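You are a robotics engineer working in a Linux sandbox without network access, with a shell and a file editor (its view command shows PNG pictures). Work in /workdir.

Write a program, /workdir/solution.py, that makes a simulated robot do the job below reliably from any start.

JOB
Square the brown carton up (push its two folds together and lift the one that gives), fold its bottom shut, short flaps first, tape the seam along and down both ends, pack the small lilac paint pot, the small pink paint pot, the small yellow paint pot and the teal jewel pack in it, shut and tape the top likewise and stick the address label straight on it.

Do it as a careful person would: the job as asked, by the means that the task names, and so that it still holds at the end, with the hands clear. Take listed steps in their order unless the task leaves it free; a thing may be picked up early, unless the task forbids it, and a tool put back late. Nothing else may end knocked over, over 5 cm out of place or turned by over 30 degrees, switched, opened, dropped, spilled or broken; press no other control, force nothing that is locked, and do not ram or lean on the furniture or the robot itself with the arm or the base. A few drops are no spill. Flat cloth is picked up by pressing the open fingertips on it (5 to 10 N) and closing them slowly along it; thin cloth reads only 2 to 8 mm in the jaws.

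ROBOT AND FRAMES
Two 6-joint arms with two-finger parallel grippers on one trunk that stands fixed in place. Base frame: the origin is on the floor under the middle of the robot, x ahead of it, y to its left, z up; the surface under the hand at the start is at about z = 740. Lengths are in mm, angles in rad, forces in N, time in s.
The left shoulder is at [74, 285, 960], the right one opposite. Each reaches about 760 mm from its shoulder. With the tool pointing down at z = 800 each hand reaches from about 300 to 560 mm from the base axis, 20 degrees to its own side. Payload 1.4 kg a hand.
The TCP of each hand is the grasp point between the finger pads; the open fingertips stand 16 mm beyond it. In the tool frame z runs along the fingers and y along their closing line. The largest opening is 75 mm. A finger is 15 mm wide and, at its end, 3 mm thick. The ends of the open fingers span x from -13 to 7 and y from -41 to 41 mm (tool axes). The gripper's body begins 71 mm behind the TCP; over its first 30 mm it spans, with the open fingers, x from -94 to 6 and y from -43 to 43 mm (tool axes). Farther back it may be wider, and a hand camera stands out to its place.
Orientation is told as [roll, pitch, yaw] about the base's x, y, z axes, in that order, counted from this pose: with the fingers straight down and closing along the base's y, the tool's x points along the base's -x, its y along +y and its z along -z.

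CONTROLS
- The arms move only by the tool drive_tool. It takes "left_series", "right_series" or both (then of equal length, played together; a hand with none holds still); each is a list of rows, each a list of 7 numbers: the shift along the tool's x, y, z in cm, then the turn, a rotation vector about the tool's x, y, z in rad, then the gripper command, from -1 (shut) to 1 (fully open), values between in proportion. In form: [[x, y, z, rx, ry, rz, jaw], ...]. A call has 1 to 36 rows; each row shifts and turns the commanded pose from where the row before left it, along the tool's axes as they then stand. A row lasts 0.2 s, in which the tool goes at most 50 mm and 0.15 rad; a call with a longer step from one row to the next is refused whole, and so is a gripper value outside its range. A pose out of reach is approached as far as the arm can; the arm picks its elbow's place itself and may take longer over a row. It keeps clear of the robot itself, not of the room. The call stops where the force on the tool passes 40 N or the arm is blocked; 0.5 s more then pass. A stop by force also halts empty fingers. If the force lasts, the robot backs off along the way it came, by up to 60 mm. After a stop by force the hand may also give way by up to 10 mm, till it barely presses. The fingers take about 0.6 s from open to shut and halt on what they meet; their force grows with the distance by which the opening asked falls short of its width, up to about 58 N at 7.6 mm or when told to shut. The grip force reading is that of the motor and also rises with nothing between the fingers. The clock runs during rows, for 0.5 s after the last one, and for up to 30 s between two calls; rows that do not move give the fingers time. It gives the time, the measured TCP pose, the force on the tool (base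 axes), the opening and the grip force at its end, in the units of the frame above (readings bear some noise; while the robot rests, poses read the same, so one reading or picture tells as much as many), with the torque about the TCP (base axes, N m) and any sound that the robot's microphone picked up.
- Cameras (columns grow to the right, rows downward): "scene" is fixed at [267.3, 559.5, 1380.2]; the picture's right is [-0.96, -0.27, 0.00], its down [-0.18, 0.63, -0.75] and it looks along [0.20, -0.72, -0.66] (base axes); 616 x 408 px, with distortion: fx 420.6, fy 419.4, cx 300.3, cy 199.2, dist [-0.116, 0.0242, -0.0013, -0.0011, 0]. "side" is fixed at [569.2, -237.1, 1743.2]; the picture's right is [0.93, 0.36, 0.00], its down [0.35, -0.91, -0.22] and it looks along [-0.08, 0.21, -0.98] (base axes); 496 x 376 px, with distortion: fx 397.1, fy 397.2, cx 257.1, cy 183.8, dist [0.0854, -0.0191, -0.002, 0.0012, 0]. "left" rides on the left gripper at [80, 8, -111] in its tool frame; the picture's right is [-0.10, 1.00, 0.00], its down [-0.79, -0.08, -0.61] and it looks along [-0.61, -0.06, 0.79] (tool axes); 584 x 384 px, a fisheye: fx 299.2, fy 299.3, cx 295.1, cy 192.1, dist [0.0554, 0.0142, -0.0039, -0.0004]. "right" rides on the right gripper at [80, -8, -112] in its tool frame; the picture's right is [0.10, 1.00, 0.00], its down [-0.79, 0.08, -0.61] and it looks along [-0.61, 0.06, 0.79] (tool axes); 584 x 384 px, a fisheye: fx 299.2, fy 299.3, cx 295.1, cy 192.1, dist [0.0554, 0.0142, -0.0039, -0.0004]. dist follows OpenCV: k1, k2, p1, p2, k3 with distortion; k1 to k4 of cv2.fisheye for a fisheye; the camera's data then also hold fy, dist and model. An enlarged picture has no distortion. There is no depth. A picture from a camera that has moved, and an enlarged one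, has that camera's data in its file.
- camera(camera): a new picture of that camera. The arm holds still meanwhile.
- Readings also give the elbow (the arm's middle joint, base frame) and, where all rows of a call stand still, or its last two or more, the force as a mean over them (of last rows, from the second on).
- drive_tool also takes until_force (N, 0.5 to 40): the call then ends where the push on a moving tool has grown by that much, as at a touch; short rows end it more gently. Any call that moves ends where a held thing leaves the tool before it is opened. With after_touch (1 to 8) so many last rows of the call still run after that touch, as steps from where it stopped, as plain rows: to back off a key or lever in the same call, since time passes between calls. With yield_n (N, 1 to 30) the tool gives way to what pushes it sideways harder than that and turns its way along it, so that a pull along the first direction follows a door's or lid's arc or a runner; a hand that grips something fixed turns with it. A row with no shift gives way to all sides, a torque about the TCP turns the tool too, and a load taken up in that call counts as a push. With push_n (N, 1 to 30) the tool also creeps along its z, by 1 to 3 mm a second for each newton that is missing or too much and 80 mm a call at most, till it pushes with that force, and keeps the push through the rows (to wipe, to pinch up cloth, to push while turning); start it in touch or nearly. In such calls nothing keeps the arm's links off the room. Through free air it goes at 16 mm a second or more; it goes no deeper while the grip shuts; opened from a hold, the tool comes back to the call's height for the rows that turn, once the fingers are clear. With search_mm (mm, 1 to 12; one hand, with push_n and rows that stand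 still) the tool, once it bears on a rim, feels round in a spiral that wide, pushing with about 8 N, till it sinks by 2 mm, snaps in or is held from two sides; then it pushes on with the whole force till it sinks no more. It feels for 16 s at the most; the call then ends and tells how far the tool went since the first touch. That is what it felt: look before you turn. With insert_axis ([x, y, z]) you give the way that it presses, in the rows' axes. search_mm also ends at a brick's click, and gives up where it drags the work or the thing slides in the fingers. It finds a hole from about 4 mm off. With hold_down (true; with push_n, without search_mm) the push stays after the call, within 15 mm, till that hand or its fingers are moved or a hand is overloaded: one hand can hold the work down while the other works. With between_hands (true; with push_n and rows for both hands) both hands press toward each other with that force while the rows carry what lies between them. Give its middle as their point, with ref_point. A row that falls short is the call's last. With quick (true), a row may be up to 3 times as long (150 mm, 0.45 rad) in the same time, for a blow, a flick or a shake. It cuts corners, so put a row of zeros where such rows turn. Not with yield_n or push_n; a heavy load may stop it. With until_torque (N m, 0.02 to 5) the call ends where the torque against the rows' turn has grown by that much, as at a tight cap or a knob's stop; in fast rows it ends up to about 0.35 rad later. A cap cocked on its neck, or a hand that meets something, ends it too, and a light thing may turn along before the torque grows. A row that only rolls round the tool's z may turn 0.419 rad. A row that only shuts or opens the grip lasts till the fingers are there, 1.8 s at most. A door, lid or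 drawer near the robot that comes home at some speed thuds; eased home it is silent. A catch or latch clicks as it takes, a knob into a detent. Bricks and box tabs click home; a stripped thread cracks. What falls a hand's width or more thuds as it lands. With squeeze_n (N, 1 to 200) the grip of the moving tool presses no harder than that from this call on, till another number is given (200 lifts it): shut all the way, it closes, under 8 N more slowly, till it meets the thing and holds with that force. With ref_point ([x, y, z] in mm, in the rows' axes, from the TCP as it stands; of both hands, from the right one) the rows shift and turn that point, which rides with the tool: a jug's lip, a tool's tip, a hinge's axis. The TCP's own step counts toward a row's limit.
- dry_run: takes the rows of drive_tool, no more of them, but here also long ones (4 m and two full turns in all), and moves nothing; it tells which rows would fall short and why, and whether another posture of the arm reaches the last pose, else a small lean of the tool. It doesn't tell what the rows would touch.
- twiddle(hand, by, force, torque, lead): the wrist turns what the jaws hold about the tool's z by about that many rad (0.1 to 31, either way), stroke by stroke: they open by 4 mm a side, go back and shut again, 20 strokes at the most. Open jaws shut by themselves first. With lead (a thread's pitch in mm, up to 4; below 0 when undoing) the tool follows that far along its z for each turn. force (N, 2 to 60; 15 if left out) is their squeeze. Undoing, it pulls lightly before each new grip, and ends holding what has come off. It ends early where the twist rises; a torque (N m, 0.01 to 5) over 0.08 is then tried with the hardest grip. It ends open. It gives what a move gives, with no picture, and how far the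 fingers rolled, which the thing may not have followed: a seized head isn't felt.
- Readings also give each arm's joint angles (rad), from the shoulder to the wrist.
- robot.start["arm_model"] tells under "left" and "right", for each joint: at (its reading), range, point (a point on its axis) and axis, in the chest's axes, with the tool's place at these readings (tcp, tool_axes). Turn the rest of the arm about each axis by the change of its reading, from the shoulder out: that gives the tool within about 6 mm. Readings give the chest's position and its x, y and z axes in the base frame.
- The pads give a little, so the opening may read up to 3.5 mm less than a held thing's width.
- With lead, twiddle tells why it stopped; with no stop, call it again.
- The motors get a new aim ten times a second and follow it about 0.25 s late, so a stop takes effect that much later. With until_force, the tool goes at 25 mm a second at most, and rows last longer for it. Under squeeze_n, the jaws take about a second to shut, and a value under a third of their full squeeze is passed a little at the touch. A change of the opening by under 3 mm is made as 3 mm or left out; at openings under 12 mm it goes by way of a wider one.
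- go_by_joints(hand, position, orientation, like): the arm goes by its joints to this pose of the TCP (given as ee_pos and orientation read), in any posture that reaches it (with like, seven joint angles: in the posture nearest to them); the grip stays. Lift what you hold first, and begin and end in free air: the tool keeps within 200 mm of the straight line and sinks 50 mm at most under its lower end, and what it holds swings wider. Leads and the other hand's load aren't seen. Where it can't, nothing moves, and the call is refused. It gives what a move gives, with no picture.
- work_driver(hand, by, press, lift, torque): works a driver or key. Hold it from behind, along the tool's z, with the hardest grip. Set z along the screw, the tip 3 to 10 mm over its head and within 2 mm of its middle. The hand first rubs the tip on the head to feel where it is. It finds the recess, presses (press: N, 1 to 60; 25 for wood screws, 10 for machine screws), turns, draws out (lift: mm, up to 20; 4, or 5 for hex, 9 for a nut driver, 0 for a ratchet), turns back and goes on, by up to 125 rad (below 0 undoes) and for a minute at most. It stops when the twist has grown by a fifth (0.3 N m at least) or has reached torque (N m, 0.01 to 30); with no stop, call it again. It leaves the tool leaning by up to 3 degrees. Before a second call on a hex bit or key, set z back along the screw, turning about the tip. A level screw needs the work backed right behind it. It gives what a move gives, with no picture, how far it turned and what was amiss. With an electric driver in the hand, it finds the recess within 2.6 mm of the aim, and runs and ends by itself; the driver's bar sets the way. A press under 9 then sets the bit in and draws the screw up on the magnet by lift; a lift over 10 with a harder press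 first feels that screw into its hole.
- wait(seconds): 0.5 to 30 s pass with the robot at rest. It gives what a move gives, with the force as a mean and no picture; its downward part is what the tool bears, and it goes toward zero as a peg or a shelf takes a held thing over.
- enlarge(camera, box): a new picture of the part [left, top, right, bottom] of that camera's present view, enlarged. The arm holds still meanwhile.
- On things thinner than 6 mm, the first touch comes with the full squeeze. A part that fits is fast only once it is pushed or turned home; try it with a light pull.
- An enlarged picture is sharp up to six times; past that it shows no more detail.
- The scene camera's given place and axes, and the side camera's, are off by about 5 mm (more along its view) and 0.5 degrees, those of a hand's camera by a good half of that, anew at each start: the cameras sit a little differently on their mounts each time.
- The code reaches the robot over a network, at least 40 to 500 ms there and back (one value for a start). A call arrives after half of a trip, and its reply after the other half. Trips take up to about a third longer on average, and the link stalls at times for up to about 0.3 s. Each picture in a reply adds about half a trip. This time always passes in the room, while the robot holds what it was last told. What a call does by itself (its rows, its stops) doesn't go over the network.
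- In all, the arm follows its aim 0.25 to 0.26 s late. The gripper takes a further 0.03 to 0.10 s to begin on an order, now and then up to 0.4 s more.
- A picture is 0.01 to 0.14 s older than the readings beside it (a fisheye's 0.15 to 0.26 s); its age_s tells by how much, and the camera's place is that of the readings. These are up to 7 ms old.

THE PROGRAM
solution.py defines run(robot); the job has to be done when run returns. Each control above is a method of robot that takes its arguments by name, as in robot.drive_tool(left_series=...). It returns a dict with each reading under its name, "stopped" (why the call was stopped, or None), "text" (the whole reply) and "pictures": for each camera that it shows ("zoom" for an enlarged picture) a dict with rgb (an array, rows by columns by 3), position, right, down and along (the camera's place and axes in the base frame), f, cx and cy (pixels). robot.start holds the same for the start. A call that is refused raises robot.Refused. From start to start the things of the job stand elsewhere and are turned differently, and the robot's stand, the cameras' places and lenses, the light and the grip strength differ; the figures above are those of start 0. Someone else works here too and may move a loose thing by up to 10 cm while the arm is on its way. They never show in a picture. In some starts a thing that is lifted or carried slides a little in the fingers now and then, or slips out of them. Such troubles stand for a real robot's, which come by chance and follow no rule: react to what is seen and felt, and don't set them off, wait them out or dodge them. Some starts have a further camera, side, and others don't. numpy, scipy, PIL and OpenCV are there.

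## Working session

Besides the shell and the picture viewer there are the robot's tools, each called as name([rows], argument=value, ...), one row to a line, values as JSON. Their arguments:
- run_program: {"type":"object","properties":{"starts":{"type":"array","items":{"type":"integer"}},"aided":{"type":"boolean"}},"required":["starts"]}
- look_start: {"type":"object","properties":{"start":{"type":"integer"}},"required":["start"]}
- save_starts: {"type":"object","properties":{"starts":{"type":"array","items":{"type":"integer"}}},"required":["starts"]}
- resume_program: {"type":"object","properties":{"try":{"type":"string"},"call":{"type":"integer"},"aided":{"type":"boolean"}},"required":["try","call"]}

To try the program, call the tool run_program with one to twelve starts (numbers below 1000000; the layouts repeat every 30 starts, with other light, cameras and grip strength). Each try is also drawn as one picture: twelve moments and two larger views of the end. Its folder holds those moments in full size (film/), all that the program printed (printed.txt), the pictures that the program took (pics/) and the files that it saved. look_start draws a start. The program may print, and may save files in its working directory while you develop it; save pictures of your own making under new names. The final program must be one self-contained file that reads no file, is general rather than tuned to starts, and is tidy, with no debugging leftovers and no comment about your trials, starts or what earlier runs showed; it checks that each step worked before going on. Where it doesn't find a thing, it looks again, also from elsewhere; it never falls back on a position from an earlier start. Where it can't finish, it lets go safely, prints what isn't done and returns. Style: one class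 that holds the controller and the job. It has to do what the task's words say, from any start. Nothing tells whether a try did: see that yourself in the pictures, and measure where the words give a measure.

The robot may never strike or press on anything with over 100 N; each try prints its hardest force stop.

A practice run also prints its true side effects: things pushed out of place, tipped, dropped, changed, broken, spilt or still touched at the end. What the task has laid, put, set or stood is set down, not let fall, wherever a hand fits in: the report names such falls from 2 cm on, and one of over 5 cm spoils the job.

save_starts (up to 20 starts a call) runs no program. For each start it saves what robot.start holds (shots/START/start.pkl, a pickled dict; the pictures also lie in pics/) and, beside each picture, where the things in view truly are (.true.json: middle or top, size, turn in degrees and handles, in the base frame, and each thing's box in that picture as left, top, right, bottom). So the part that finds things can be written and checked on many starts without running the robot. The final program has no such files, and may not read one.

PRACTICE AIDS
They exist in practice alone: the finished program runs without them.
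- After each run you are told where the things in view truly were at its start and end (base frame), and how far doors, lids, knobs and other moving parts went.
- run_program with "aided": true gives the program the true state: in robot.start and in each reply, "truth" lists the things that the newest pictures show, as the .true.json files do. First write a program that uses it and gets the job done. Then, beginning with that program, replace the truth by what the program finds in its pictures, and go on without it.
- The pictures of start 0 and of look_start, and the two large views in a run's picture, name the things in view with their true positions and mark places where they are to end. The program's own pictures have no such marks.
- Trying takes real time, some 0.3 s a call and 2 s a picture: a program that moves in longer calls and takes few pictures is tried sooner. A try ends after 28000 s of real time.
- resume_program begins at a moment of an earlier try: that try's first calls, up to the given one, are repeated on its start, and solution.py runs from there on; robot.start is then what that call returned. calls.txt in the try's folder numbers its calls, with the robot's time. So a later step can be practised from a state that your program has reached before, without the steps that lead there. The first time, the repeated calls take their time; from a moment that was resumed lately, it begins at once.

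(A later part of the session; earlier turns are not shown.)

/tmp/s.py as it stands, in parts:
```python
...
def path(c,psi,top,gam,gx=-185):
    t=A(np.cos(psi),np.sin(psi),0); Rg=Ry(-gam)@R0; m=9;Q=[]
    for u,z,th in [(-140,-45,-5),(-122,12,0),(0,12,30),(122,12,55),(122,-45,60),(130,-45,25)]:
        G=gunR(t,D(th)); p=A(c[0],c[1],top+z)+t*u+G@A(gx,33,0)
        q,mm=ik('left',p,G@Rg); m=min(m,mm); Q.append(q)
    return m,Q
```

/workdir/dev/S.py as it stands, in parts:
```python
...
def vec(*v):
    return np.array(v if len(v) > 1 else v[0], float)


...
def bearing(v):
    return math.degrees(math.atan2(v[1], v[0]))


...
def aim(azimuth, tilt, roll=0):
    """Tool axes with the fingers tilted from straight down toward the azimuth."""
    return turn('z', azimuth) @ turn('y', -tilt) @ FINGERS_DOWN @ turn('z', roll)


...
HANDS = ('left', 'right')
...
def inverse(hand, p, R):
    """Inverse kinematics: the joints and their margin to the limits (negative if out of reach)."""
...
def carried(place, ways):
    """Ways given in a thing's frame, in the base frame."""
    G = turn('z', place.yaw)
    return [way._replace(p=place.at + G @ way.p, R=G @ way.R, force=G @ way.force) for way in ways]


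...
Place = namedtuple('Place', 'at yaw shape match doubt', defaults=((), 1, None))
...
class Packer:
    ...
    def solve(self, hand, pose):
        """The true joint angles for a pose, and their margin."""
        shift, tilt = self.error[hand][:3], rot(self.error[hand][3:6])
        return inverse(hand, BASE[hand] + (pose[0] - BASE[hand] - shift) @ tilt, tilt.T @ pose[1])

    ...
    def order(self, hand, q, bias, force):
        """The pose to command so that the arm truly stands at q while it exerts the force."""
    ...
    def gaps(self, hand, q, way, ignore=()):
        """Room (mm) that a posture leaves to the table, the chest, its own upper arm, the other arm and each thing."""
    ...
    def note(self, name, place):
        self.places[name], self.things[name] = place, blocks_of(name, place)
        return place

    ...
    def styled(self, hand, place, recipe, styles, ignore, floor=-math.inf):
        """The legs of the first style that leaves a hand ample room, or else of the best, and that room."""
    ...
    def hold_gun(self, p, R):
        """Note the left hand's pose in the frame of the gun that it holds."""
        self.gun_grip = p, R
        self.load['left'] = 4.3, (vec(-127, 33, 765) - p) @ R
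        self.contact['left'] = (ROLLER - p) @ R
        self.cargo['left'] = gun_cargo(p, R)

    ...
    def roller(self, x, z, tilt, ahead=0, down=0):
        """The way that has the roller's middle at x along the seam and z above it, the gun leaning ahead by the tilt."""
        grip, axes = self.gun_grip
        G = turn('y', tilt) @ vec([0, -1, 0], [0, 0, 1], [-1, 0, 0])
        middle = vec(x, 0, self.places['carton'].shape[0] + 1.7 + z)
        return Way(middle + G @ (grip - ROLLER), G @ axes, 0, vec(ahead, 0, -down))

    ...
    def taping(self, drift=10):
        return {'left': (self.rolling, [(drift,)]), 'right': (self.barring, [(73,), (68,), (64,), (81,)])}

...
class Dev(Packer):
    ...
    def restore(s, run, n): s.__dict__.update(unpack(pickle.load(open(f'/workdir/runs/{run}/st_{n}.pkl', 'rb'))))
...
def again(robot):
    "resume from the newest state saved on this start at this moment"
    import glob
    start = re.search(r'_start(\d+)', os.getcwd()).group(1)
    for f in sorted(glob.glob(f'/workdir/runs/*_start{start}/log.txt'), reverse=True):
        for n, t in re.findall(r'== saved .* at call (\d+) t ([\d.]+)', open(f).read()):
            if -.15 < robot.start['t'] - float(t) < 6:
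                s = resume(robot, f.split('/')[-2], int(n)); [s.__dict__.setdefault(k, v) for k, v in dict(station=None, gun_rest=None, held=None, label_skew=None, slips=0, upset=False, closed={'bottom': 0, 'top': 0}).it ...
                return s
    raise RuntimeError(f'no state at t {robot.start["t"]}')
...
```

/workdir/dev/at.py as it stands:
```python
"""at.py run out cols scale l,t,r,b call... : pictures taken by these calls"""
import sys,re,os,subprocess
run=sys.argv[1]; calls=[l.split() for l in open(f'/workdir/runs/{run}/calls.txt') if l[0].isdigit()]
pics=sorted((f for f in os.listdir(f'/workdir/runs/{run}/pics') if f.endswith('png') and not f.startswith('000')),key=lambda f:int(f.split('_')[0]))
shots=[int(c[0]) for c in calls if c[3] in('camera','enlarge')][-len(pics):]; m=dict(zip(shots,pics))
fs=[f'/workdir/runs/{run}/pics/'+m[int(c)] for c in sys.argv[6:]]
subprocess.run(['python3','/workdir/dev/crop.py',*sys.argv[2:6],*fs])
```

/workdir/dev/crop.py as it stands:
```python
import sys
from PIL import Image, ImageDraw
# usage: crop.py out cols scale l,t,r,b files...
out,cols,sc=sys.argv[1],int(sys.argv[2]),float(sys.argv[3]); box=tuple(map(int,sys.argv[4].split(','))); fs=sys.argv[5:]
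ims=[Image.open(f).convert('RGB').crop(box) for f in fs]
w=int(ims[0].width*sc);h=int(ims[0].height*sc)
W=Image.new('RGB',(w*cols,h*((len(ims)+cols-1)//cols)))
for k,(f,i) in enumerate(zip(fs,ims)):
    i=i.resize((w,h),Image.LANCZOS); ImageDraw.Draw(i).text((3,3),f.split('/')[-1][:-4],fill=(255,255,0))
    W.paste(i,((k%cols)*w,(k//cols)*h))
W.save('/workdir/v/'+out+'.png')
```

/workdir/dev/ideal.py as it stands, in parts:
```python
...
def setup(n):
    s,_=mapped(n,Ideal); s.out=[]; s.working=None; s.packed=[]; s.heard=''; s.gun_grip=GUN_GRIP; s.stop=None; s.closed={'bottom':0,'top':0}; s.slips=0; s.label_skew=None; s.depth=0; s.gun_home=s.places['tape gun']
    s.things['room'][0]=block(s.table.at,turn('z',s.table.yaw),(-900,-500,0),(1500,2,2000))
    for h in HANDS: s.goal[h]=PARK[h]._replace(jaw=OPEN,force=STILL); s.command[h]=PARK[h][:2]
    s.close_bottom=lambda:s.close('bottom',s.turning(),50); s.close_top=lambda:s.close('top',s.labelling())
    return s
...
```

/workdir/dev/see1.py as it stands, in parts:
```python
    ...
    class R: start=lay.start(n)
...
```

```bash
cd /workdir; python3 dev/at.py 103_start67 a 2 1.4 60,0,616,408 285 583; cat > v/q.py <<'EOF'
import sys; sys.path.insert(0,'../dev')
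from ideal import *
import glob
s=setup(7); f=sorted(glob.glob('../runs/103_start67/st_*.pkl'),key=lambda f:int(f.split('_')[-1][:-4])); print([x.split('_')[-1] for x in f])
s.restore('103_start67',int(f[3].split('_')[-1][:-4])); s.things.pop('tape gun'); s.hold_gun(vec(-196,33,755),aim(180,3.6))
for at,yaw in (((398,9),22),((399,-1),22),((407,-6),23)):
    s.note('carton',Place(vec(*at,0),yaw,(917,90,90,90,90,90))); P=s.places['carton']
    legs,v=s.styled('right',P,*s.taping(0)['right'],('carton','table',*HANDS)); s.goal['right']=legs[2][-1]; print(at,'bar',v, bearing(legs[2][-1].R[:,2])-yaw)
    for stop in ((-143,-50,18),(-126,-50,9,6.5),(-126,-38,11,6.5),(-126,-26,13,6.5),(-126,-10,20,6.5),(-104,12,12,.5,10)):
        w=carried(P,[s.roller(*stop)])[0]; q,m=s.solve('left',w); c=s.order('left',q,np.zeros(6),w.force); qc=inverse('left',*c)[0]
        print('  ',stop,'q',np.degrees(q).round(),'m%.2f'%m,'cmd',np.degrees(qc).round(),'gaps',s.gaps('left',q,w)[:4].round())
EOF
cd v; OMP_NUM_THREADS=1 python3 q.py
```

```text
['30.pkl', '125.pkl', '163.pkl', '221.pkl', '643.pkl', '669.pkl', '726.pkl', '882.pkl', '934.pkl', '1032.pkl', '1092.pkl', '1178.pkl', '1228.pkl', '1264.pkl']
(398, 9) bar 16.192641144413823 68.0
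   (-143, -50, 18) q [ 48. -12. 147. -48.  71.  19.] m0.50 cmd [ 49. -13. 145. -58.  74.  20.] gaps [112.  48. 171.  73.]
   (-126, -50, 9, 6.5) q [ 52. -14. 147. -47.  75.  10.] m0.49 cmd [ 51. -15. 145. -60.  83.   0.] gaps [114.  58. 166.  73.]
   (-126, -38, 11, 6.5) q [ 51. -15. 145. -43.  73.  12.] m0.53 cmd [ 49. -16. 142. -57.  81.   2.] gaps [125.  58. 173.  74.]
   (-126, -26, 13, 6.5) q [ 49. -16. 142. -40.  72.  14.] m0.57 cmd [ 47. -17. 140. -54.  80.   5.] gaps [137.  58. 181.  74.]
   (-126, -10, 20, 6.5) q [ 43. -15. 139. -38.  66.  21.] m0.64 cmd [ 42. -16. 136. -52.  75.  13.] gaps [152.  58. 195.  64.]
   (-104, 12, 12, 0.5, 10) q [ 45. -18. 134. -31.  68.  13.] m0.71 cmd [ 46. -16. 136. -29.  71.  12.] gaps [175.  58. 204.  55.]
(399, -1) bar 21.15021869370445 64.0
   (-143, -50, 18) q [ 49. -10. 145. -48.  73.  19.] m0.52 cmd [ 50. -11. 143. -59.  75.  20.] gaps [112.  49. 178.  67.]
   (-126, -50, 9, 6.5) q [ 54. -12. 146. -47.  76.  10.] m0.51 cmd [ 52. -13. 143. -60.  84.   0.] gaps [114.  58. 174.  67.]
   (-126, -38, 11, 6.5) q [ 52. -13. 143. -44.  75.  12.] m0.55 cmd [ 50. -14. 141. -57.  83.   2.] gaps [125.  58. 180.  67.]
   (-126, -26, 13, 6.5) q [ 50. -14. 141. -41.  73.  14.] m0.59 cmd [ 49. -15. 138. -54.  81.   5.] gaps [137.  58. 188.  68.]
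   (-126, -10, 20, 6.5) q [ 44. -13. 137. -38.  68.  21.] m0.66 cmd [ 43. -14. 134. -52.  76.  12.] gaps [152.  58. 198.  61.]
   (-104, 12, 12, 0.5, 10) q [ 46. -16. 133. -31.  69.  13.] m0.73 cmd [ 47. -14. 134. -29.  72.  12.] gaps [175.  58. 208.  52.]
(407, -6) bar 17.1595259215677 64.0
   (-143, -50, 18) q [ 50.  -8. 143. -49.  74.  19.] m0.56 cmd [ 50.  -9. 141. -59.  76.  20.] gaps [112.  58. 183.  63.]
   (-126, -50, 9, 6.5) q [ 53. -10. 144. -48.  77.  10.] m0.55 cmd [ 52. -11. 141. -61.  85.   0.] gaps [114.  58. 182.  63.]
   (-126, -38, 11, 6.5) q [ 52. -11. 141. -44.  75.  12.] m0.59 cmd [ 50. -12. 139. -58.  84.   2.] gaps [125.  58. 187.  64.]
   (-126, -26, 13, 6.5) q [ 50. -12. 139. -41.  74.  14.] m0.63 cmd [ 49. -13. 137. -55.  82.   5.] gaps [137.  58. 193.  65.]
   (-126, -10, 20, 6.5) q [ 45. -11. 135. -39.  69.  21.] m0.69 cmd [ 43. -12. 133. -52.  77.  12.] gaps [152.  58. 203.  61.]
   (-104, 12, 12, 0.5, 10) q [ 47. -13. 131. -32.  70.  13.] m0.76 cmd [ 47. -11. 133. -30.  73.  11.] gaps [175.  58. 211.  52.]
```

View /workdir/v/a.png

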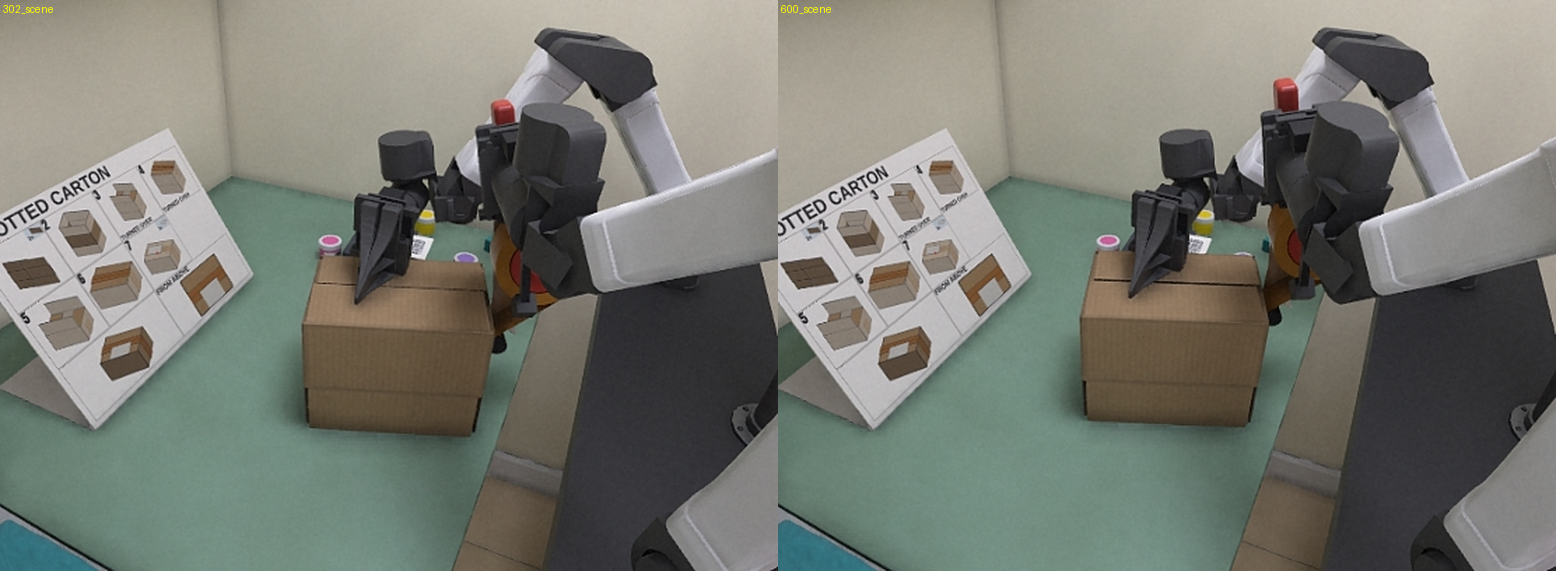

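```bash
cd /workdir; grep -H "note:.*blocked" runs/0[4-9]*/log.txt runs/10[0-2]*/log.txt 2>/dev/null | sed 's/runs\///; s/\/log.txt//; s/; the commanded.*//' | cut -c1-150; grep -l "blocked" runs/*/printed.txt runs/0[0-3]*/log.txt 2>/dev/null| head; grep -h -B2 -A1 "blocked" runs/0[0-3]*/log.txt 2>/dev/null | cut -c1-260 | head -24
```

```text
040_start15:#3 note: 'stopped in row 11 (right hand): the arm was blocked (forearm on something outside)
040_start15:#6 note: 'stopped in row 6 (right hand): the arm was blocked (forearm on something outside)
040_start15:#9 note: 'stopped in row 8 (right hand): the arm was blocked (forearm on something outside)
040_start15:#15 note: 'stopped in row 17 (right hand): the arm was blocked
040_start15:#18 note: 'stopped in row 8 (right hand): the arm was blocked
040_start15:#30 note: 'stopped in row 8 (right hand): the arm was blocked
070_start5:#456 note: 'stopped in row 2 (right hand): the arm was blocked (forearm on something outside)
070_start5:#474 note: 'stopped in row 2 (right hand): the arm was blocked (forearm on something outside)
070_start5:#481 note: 'stopped in row 7 (right hand): the arm was blocked (hand on something outside)
070_start5:#498 note: 'stopped in row 8 (right hand): the arm was blocked (hand on something outside)
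070_start5:#503 note: 'stopped in row 3 (right hand): the arm was blocked
070_start5:#513 note: 'stopped in row 7 (right hand): the arm was blocked
070_start5:#518 note: 'stopped in row 3 (right hand): the arm was blocked
070_start5:#523 note: 'stopped in row 5 (right hand): the arm was blocked
077_start24:#420 note: 'stopped in row 2 (right hand): the arm was blocked (forearm on something outside)
096_start14:#746 note: 'stopped in row 34 (left hand): the arm was blocked (hand on something outside)
runs/005_start0/printed.txt
runs/010_start0/log.txt
runs/014_start24/log.txt
runs/031_start24/log.txt
#30 r at [ 445.2 -151.7  754.2] err [2.2 8.1 4.2] rot [ 1.5 -0.3 -0.1] F [ -5.7 -31.1   1.7] w 0.0 44.6
   T:  fb=0 lb=0 rb=0 bt=0 ft=0 lt=0 bw=178 lw=2 | ton [454, 102, 742] yaw -92 tilt 0 | gun [473, 321, 769] yaw 7 tilt 0
#31 l at [459.  210.8 758.5] err [0. 0. 0.] rot [0. 0. 0.] F [ 1.8  3.5 -0.7] w 0.0 38.8 stopped in row 1 (left hand): the arm was blocked (hand on something outside); the commanded pose is now the measured one
#31 r at [ 444.2 -158.8  753.1] err [0. 0. 0.] rot [0. 0. 0.] F [-0.1 -3.7  1.2] w 0.0 44.2 stopped in row 1 (left hand): the arm was blocked (hand on something outside); the commanded pose is now the measured one
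   T:  fb=0 lb=0 rb=0 bt=0 ft=0 lt=0 bw=178 lw=2 | ton [454, 102, 742] yaw -92 tilt 0 | gun [473, 321, 769] yaw 7 tilt 0
#32 l at [459.1 211.3 758.4] err [0. 0. 0.] rot [0. 0. 0.] F [ 1.   2.3 -0.8] w 0.0 39.1 stopped in row 13 (left hand): the arm was blocked (hand on something outside); the commanded pose is now the measured one
#32 r at [ 444.2 -159.3  753. ] err [0. 0. 0.] rot [0. 0. 0.] F [ 0.2 -4.1  1.4] w 0.0 43.9 stopped in row 13 (left hand): the arm was blocked (hand on something outside); the commanded pose is now the measured one
   T:  fb=0 lb=0 rb=0 bt=0 ft=0 lt=0 bw=178 lw=2 | ton [454, 102, 742] yaw -92 tilt 0 | gun [473, 321, 769] yaw 7 tilt 0
--
#22 r at [ 493.9 -206.2  776.5] err [2.2 9.  6.5] rot [ 0.9 -0.4 -0. ] F [  9.2 -27.   -0.8] w 0.0 36.0
   T:  bb=0 lb=0 rb=0 bt=0 ft=0 lt=0 bw=178 lw=2 rw=2 | ton [413, 30, 748] yaw -72 tilt 3
#23 r at [ 492.8 -212.9  778.2] err [0. 0. 0.] rot [0. 0. 0.] F [ 0.8 -4.3 -0.2] w 0.0 37.1 stopped in row 2 (right hand): the arm was blocked; the commanded pose is now the measured one
   T:  bb=0 lb=0 rb=0 bt=0 ft=0 lt=0 bw=170 lw=9 rw=9 | ton [413, 29, 742] yaw -72 tilt 0
--
== saved  at call 120
#121 0.0 [ 154.   109.  -111.4   -2. ] [ 167.2  165.7 -121.6   -0.1] T:  fb=-66 lb=111 rb=106 ft=2 lt=6 ([468.0, 159.0, 927.0], -64.0) 63 
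#122 T:  fb=-67 lb=111 rb=106 lt=4 ([466.0, 158.0, 928.0], -64.0) 64 stopped in row 3 (left hand): the arm was blocked (arm near the other arm); the commanded pose is now the measured one
== saved  at call 124
```

```bash
cd /workdir; c() { sed 's/\. / /g; s/\.\]/]/g; s/\[ */[/g; s/  */ /g; s/\.0\b//g' | cut -c1-${1:-150}; }; echo 84; awk '/^#(80[1-9]|81[0-9]|82[0-4]) /' runs/103_start84/log.txt | grep -v " T:" | c; echo 64; awk '/^#(27[5-9]|28[0-9]|29[0-2]) /' runs/103_start64/log.txt | grep -v " T:" | c; echo 79;  awk '/^#(23[5-9]|24[0-9]) /' runs/103_start79/log.txt | grep -v " T:" | c; echo 81; awk '/^#(80[5-9]|81[0-9]|82[0-6]) /' runs/103_start81/log.txt | grep -v " T:" | c
```

```text
84
#801 saw carton (395 2 19°) [843 88 84 91 85 82] m0.90
#801 t1327 > stick_label
#801 t1327 >> choose_station carton (400 19 25°) 0 70
#801 t1327 >> peel
#807 saw label (598 -314 -6°) m0.80 err [-2.6 -2.5] 0°
#808 leg 1 r err [1 1 5] F [-3 1 3] w30 
#812 leg 2 r err [2 2 8] F [-3 -0 3] w30 
#816 note: 'stopped in row 2 (right hand): the force on the tool passed its limit at 40 N (the readings are from after the stop); the commanded pose i
#818 leg 3 r err [1 1 -4] F [-1 1 -3] w0 
64
#277 leg 2 l err [4 1 5] F [-5 6 2] w0 r err [1 -1 -3] F [1 -6 2] w0 
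#279 leg 3 l err [5 -2 4] F [-2 1 1] w0 r err [-2 6 5] F [-4 -4 -1] w0 
#281 leg 4 l err [3 1 -0] F [-8 -2 1] w0 r err [0 -3 -0] F [3 1 -2] w0 
#286 saw carton (408 41 37°) [917 91 1 92 -2 91] m0.84 err [-7 -3.6] -0.8°
#287 note: None right hand out of reach, approached as far as the arm can: row 8 (row 8: the arm would meet the robot's body; short by 31 mm and 0.087
79
#237 leg 2 l err [5 1 4] F [-3 7 2] w0 r err [-0 -0 -1] F [2 -7 2] w0 
#239 leg 3 l err [4 -1 4] F [-2 1 1] w0 r err [-1 6 5] F [-3 -3 -2] w0 
#241 leg 4 l err [2 0 1] F [-8 -2 -0] w0 r err [0 -3 0] F [4 2 -2] w0 
#246 saw carton (402 21 31°) [917 92 2 95 -1 86] m0.83 err [-7.2 -2.8] -0.1°
#247 note: None right hand out of reach, approached as far as the arm can: row 8 (row 8: the arm would meet the robot's body; short by 30 mm and 0.087
81
#805 grip [-200.2 35.2 772.6] turned [0 3.9 -0.3] centre err [-20.9 35.5 -8.4]
#805 t1186 >>> tape_seam 0 6
#809 saw carton (402 51 29°) [843 88 50 86 50 80] m0.64
#810 leg 1 r err [-6 1 -5] F [1 0 3] w0 
#813 leg 2 r err [-13 4 -3] F [-2 2 20] w0 
#818 roll [-143 -50 18] at [-151 22 -68] lean 19 
#821 note: None the right forearm leant on something, up to 5 N
#821 roll [-126 -50 9 6.5] at [-101 -2 -53] lean 4 
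#822 note: None the right forearm leant on something, up to 4 N
#822 roll [-126 -26 13 6.5] at [-103 8 -42] lean 8 TRUE y -115.2 z -36 roll 44.1 seamerr -3.8 yaw 2.5
```

```bash
cd /workdir; c() { sed 's/\. / /g; s/\.\]/]/g; s/\[ */[/g; s/  */ /g; s/\.0\b//g; s/ 76[05]\]/]/g' | cut -c1-${1:-150}; }; for r in 64 77; do echo == $r; awk '/lower_into/{n++; p=1} /== saved put|inside/{p=0} n>=3 && p' runs/103_start$r/log.txt | grep -E "lower_into|leg|now" | c 120; done
```

```text
== 64
#701 t1019 >>> lower_into jewel pack
#707 leg 1 r err [1 -1 1] F [-8 -6 -0] w44 
 now pink [-30 37] yellow [-19 -34 764] jewel [27 27 804] 1°
#711 leg 2 r err [3 3 1] F [6 4 -1] w44 
 now pink [-34 38 766] yellow [-19 -34 764] jewel [34 28 768] 0°
#715 leg 3 r err [0 0 -6] F [4 3 1] w56 
 now pink [-34 38] yellow [-19 -34 764] jewel [33 34] 0°
#764 t1095 >>> lower_into lilac pot
#770 leg 1 r err [-3 -1 -0] F [-0 -0 1] w44 
 now lilac [15 -29 810] pink [-34 38] yellow [-19 -34 764] jewel [33 34] 0°
#774 leg 2 r err [3 2 3] F [4 5 1] w44 
 now lilac [15 -29 781] pink [-34 38] yellow [-34 -34 766] jewel [33 34] 0°
#778 leg 3 r err [1 -0 -4] F [5 5 2] w56 
 now lilac [26 -37 768] pink [-35 39] yellow [-43 -36 766] jewel [32 35] 0°
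== 77
#580 t921 >>> lower_into yellow pot
#586 leg 1 r err [-2 -3 3] F [1 -0 2] w44 
 now lilac [-25 -40] yellow [16 27 815] jewel [-36 34] 2°
#590 leg 2 r err [1 6 8] F [0 2 5] w44 
 now lilac [-25 -40] yellow [22 33 785] jewel [-36 34] 2°
#599 leg 1 r err [-5 -6 0] F [4 2 -1] w44 
 now lilac [-25 -40] yellow [11 29 814] jewel [-41 34] -5°
#603 leg 2 r err [0 -1 5] F [-0 1 1] w44 
 now lilac [-25 -40] yellow [17 30 782] jewel [-40 34] -6°
#607 leg 3 r err [0 -0 -1] F [6 3 2] w56 
 now lilac [-25 -40] yellow [36 31 769] jewel [-41 34] -6°
#632 t980 >>> lower_into pink pot
#638 leg 1 r err [-8 -8 -6] F [4 4 -3] w44 
 now lilac [-25 -40] pink [19 -27 805] yellow [36 31 769] jewel [-41 34] -6°
#642 leg 2 r err [-3 -3 3] F [-0 1 1] w44 
 now lilac [-25 -40] pink [25 -28 777] yellow [36 31 769] jewel [-41 34] -6°
#646 leg 3 r err [-1 1 -0] F [4 4 3] w56 
 now lilac [-24 -39] pink [27 -33] yellow [36 32 769] jewel [-41 34] -6°
```

```bash
cd /workdir; ls; wc -l src/*; cat build.sh
```

```text
__pycache__
build.sh
dev
log.txt
pics
runs
shots
solution.py
src
start0
v
x
   273 src/a_math.py
    81 src/b_const.py
   300 src/b_see.py
   300 src/c_motion.py
   190 src/d_calib.py
   143 src/e_find.py
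   124 src/f_plan.py
   222 src/g_goods.py
   165 src/h_erect.py
   179 src/i_fold.py
   321 src/j_tape.py
   112 src/k_pack.py
    83 src/l_label.py
    56 src/m_job.py
     4 src/z_run.py
  2553 total
#!/bin/bash
# build.sh [experiment.py] : solution.py = src/* (+ dev tail + experiment); dev/S.py = importable copy
cd /workdir
cat src/[a-y]_*.py dev/tail.py > dev/S.py
if [ -n "$1" ]; then cat dev/S.py "$1" > solution.py; else cat src/[a-z]_*.py > solution.py; fi
python3 -m py_compile solution.py
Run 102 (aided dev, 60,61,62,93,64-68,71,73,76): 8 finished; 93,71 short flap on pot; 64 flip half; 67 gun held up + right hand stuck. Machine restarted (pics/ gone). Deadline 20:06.
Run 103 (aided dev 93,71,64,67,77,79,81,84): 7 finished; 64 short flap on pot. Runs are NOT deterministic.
```

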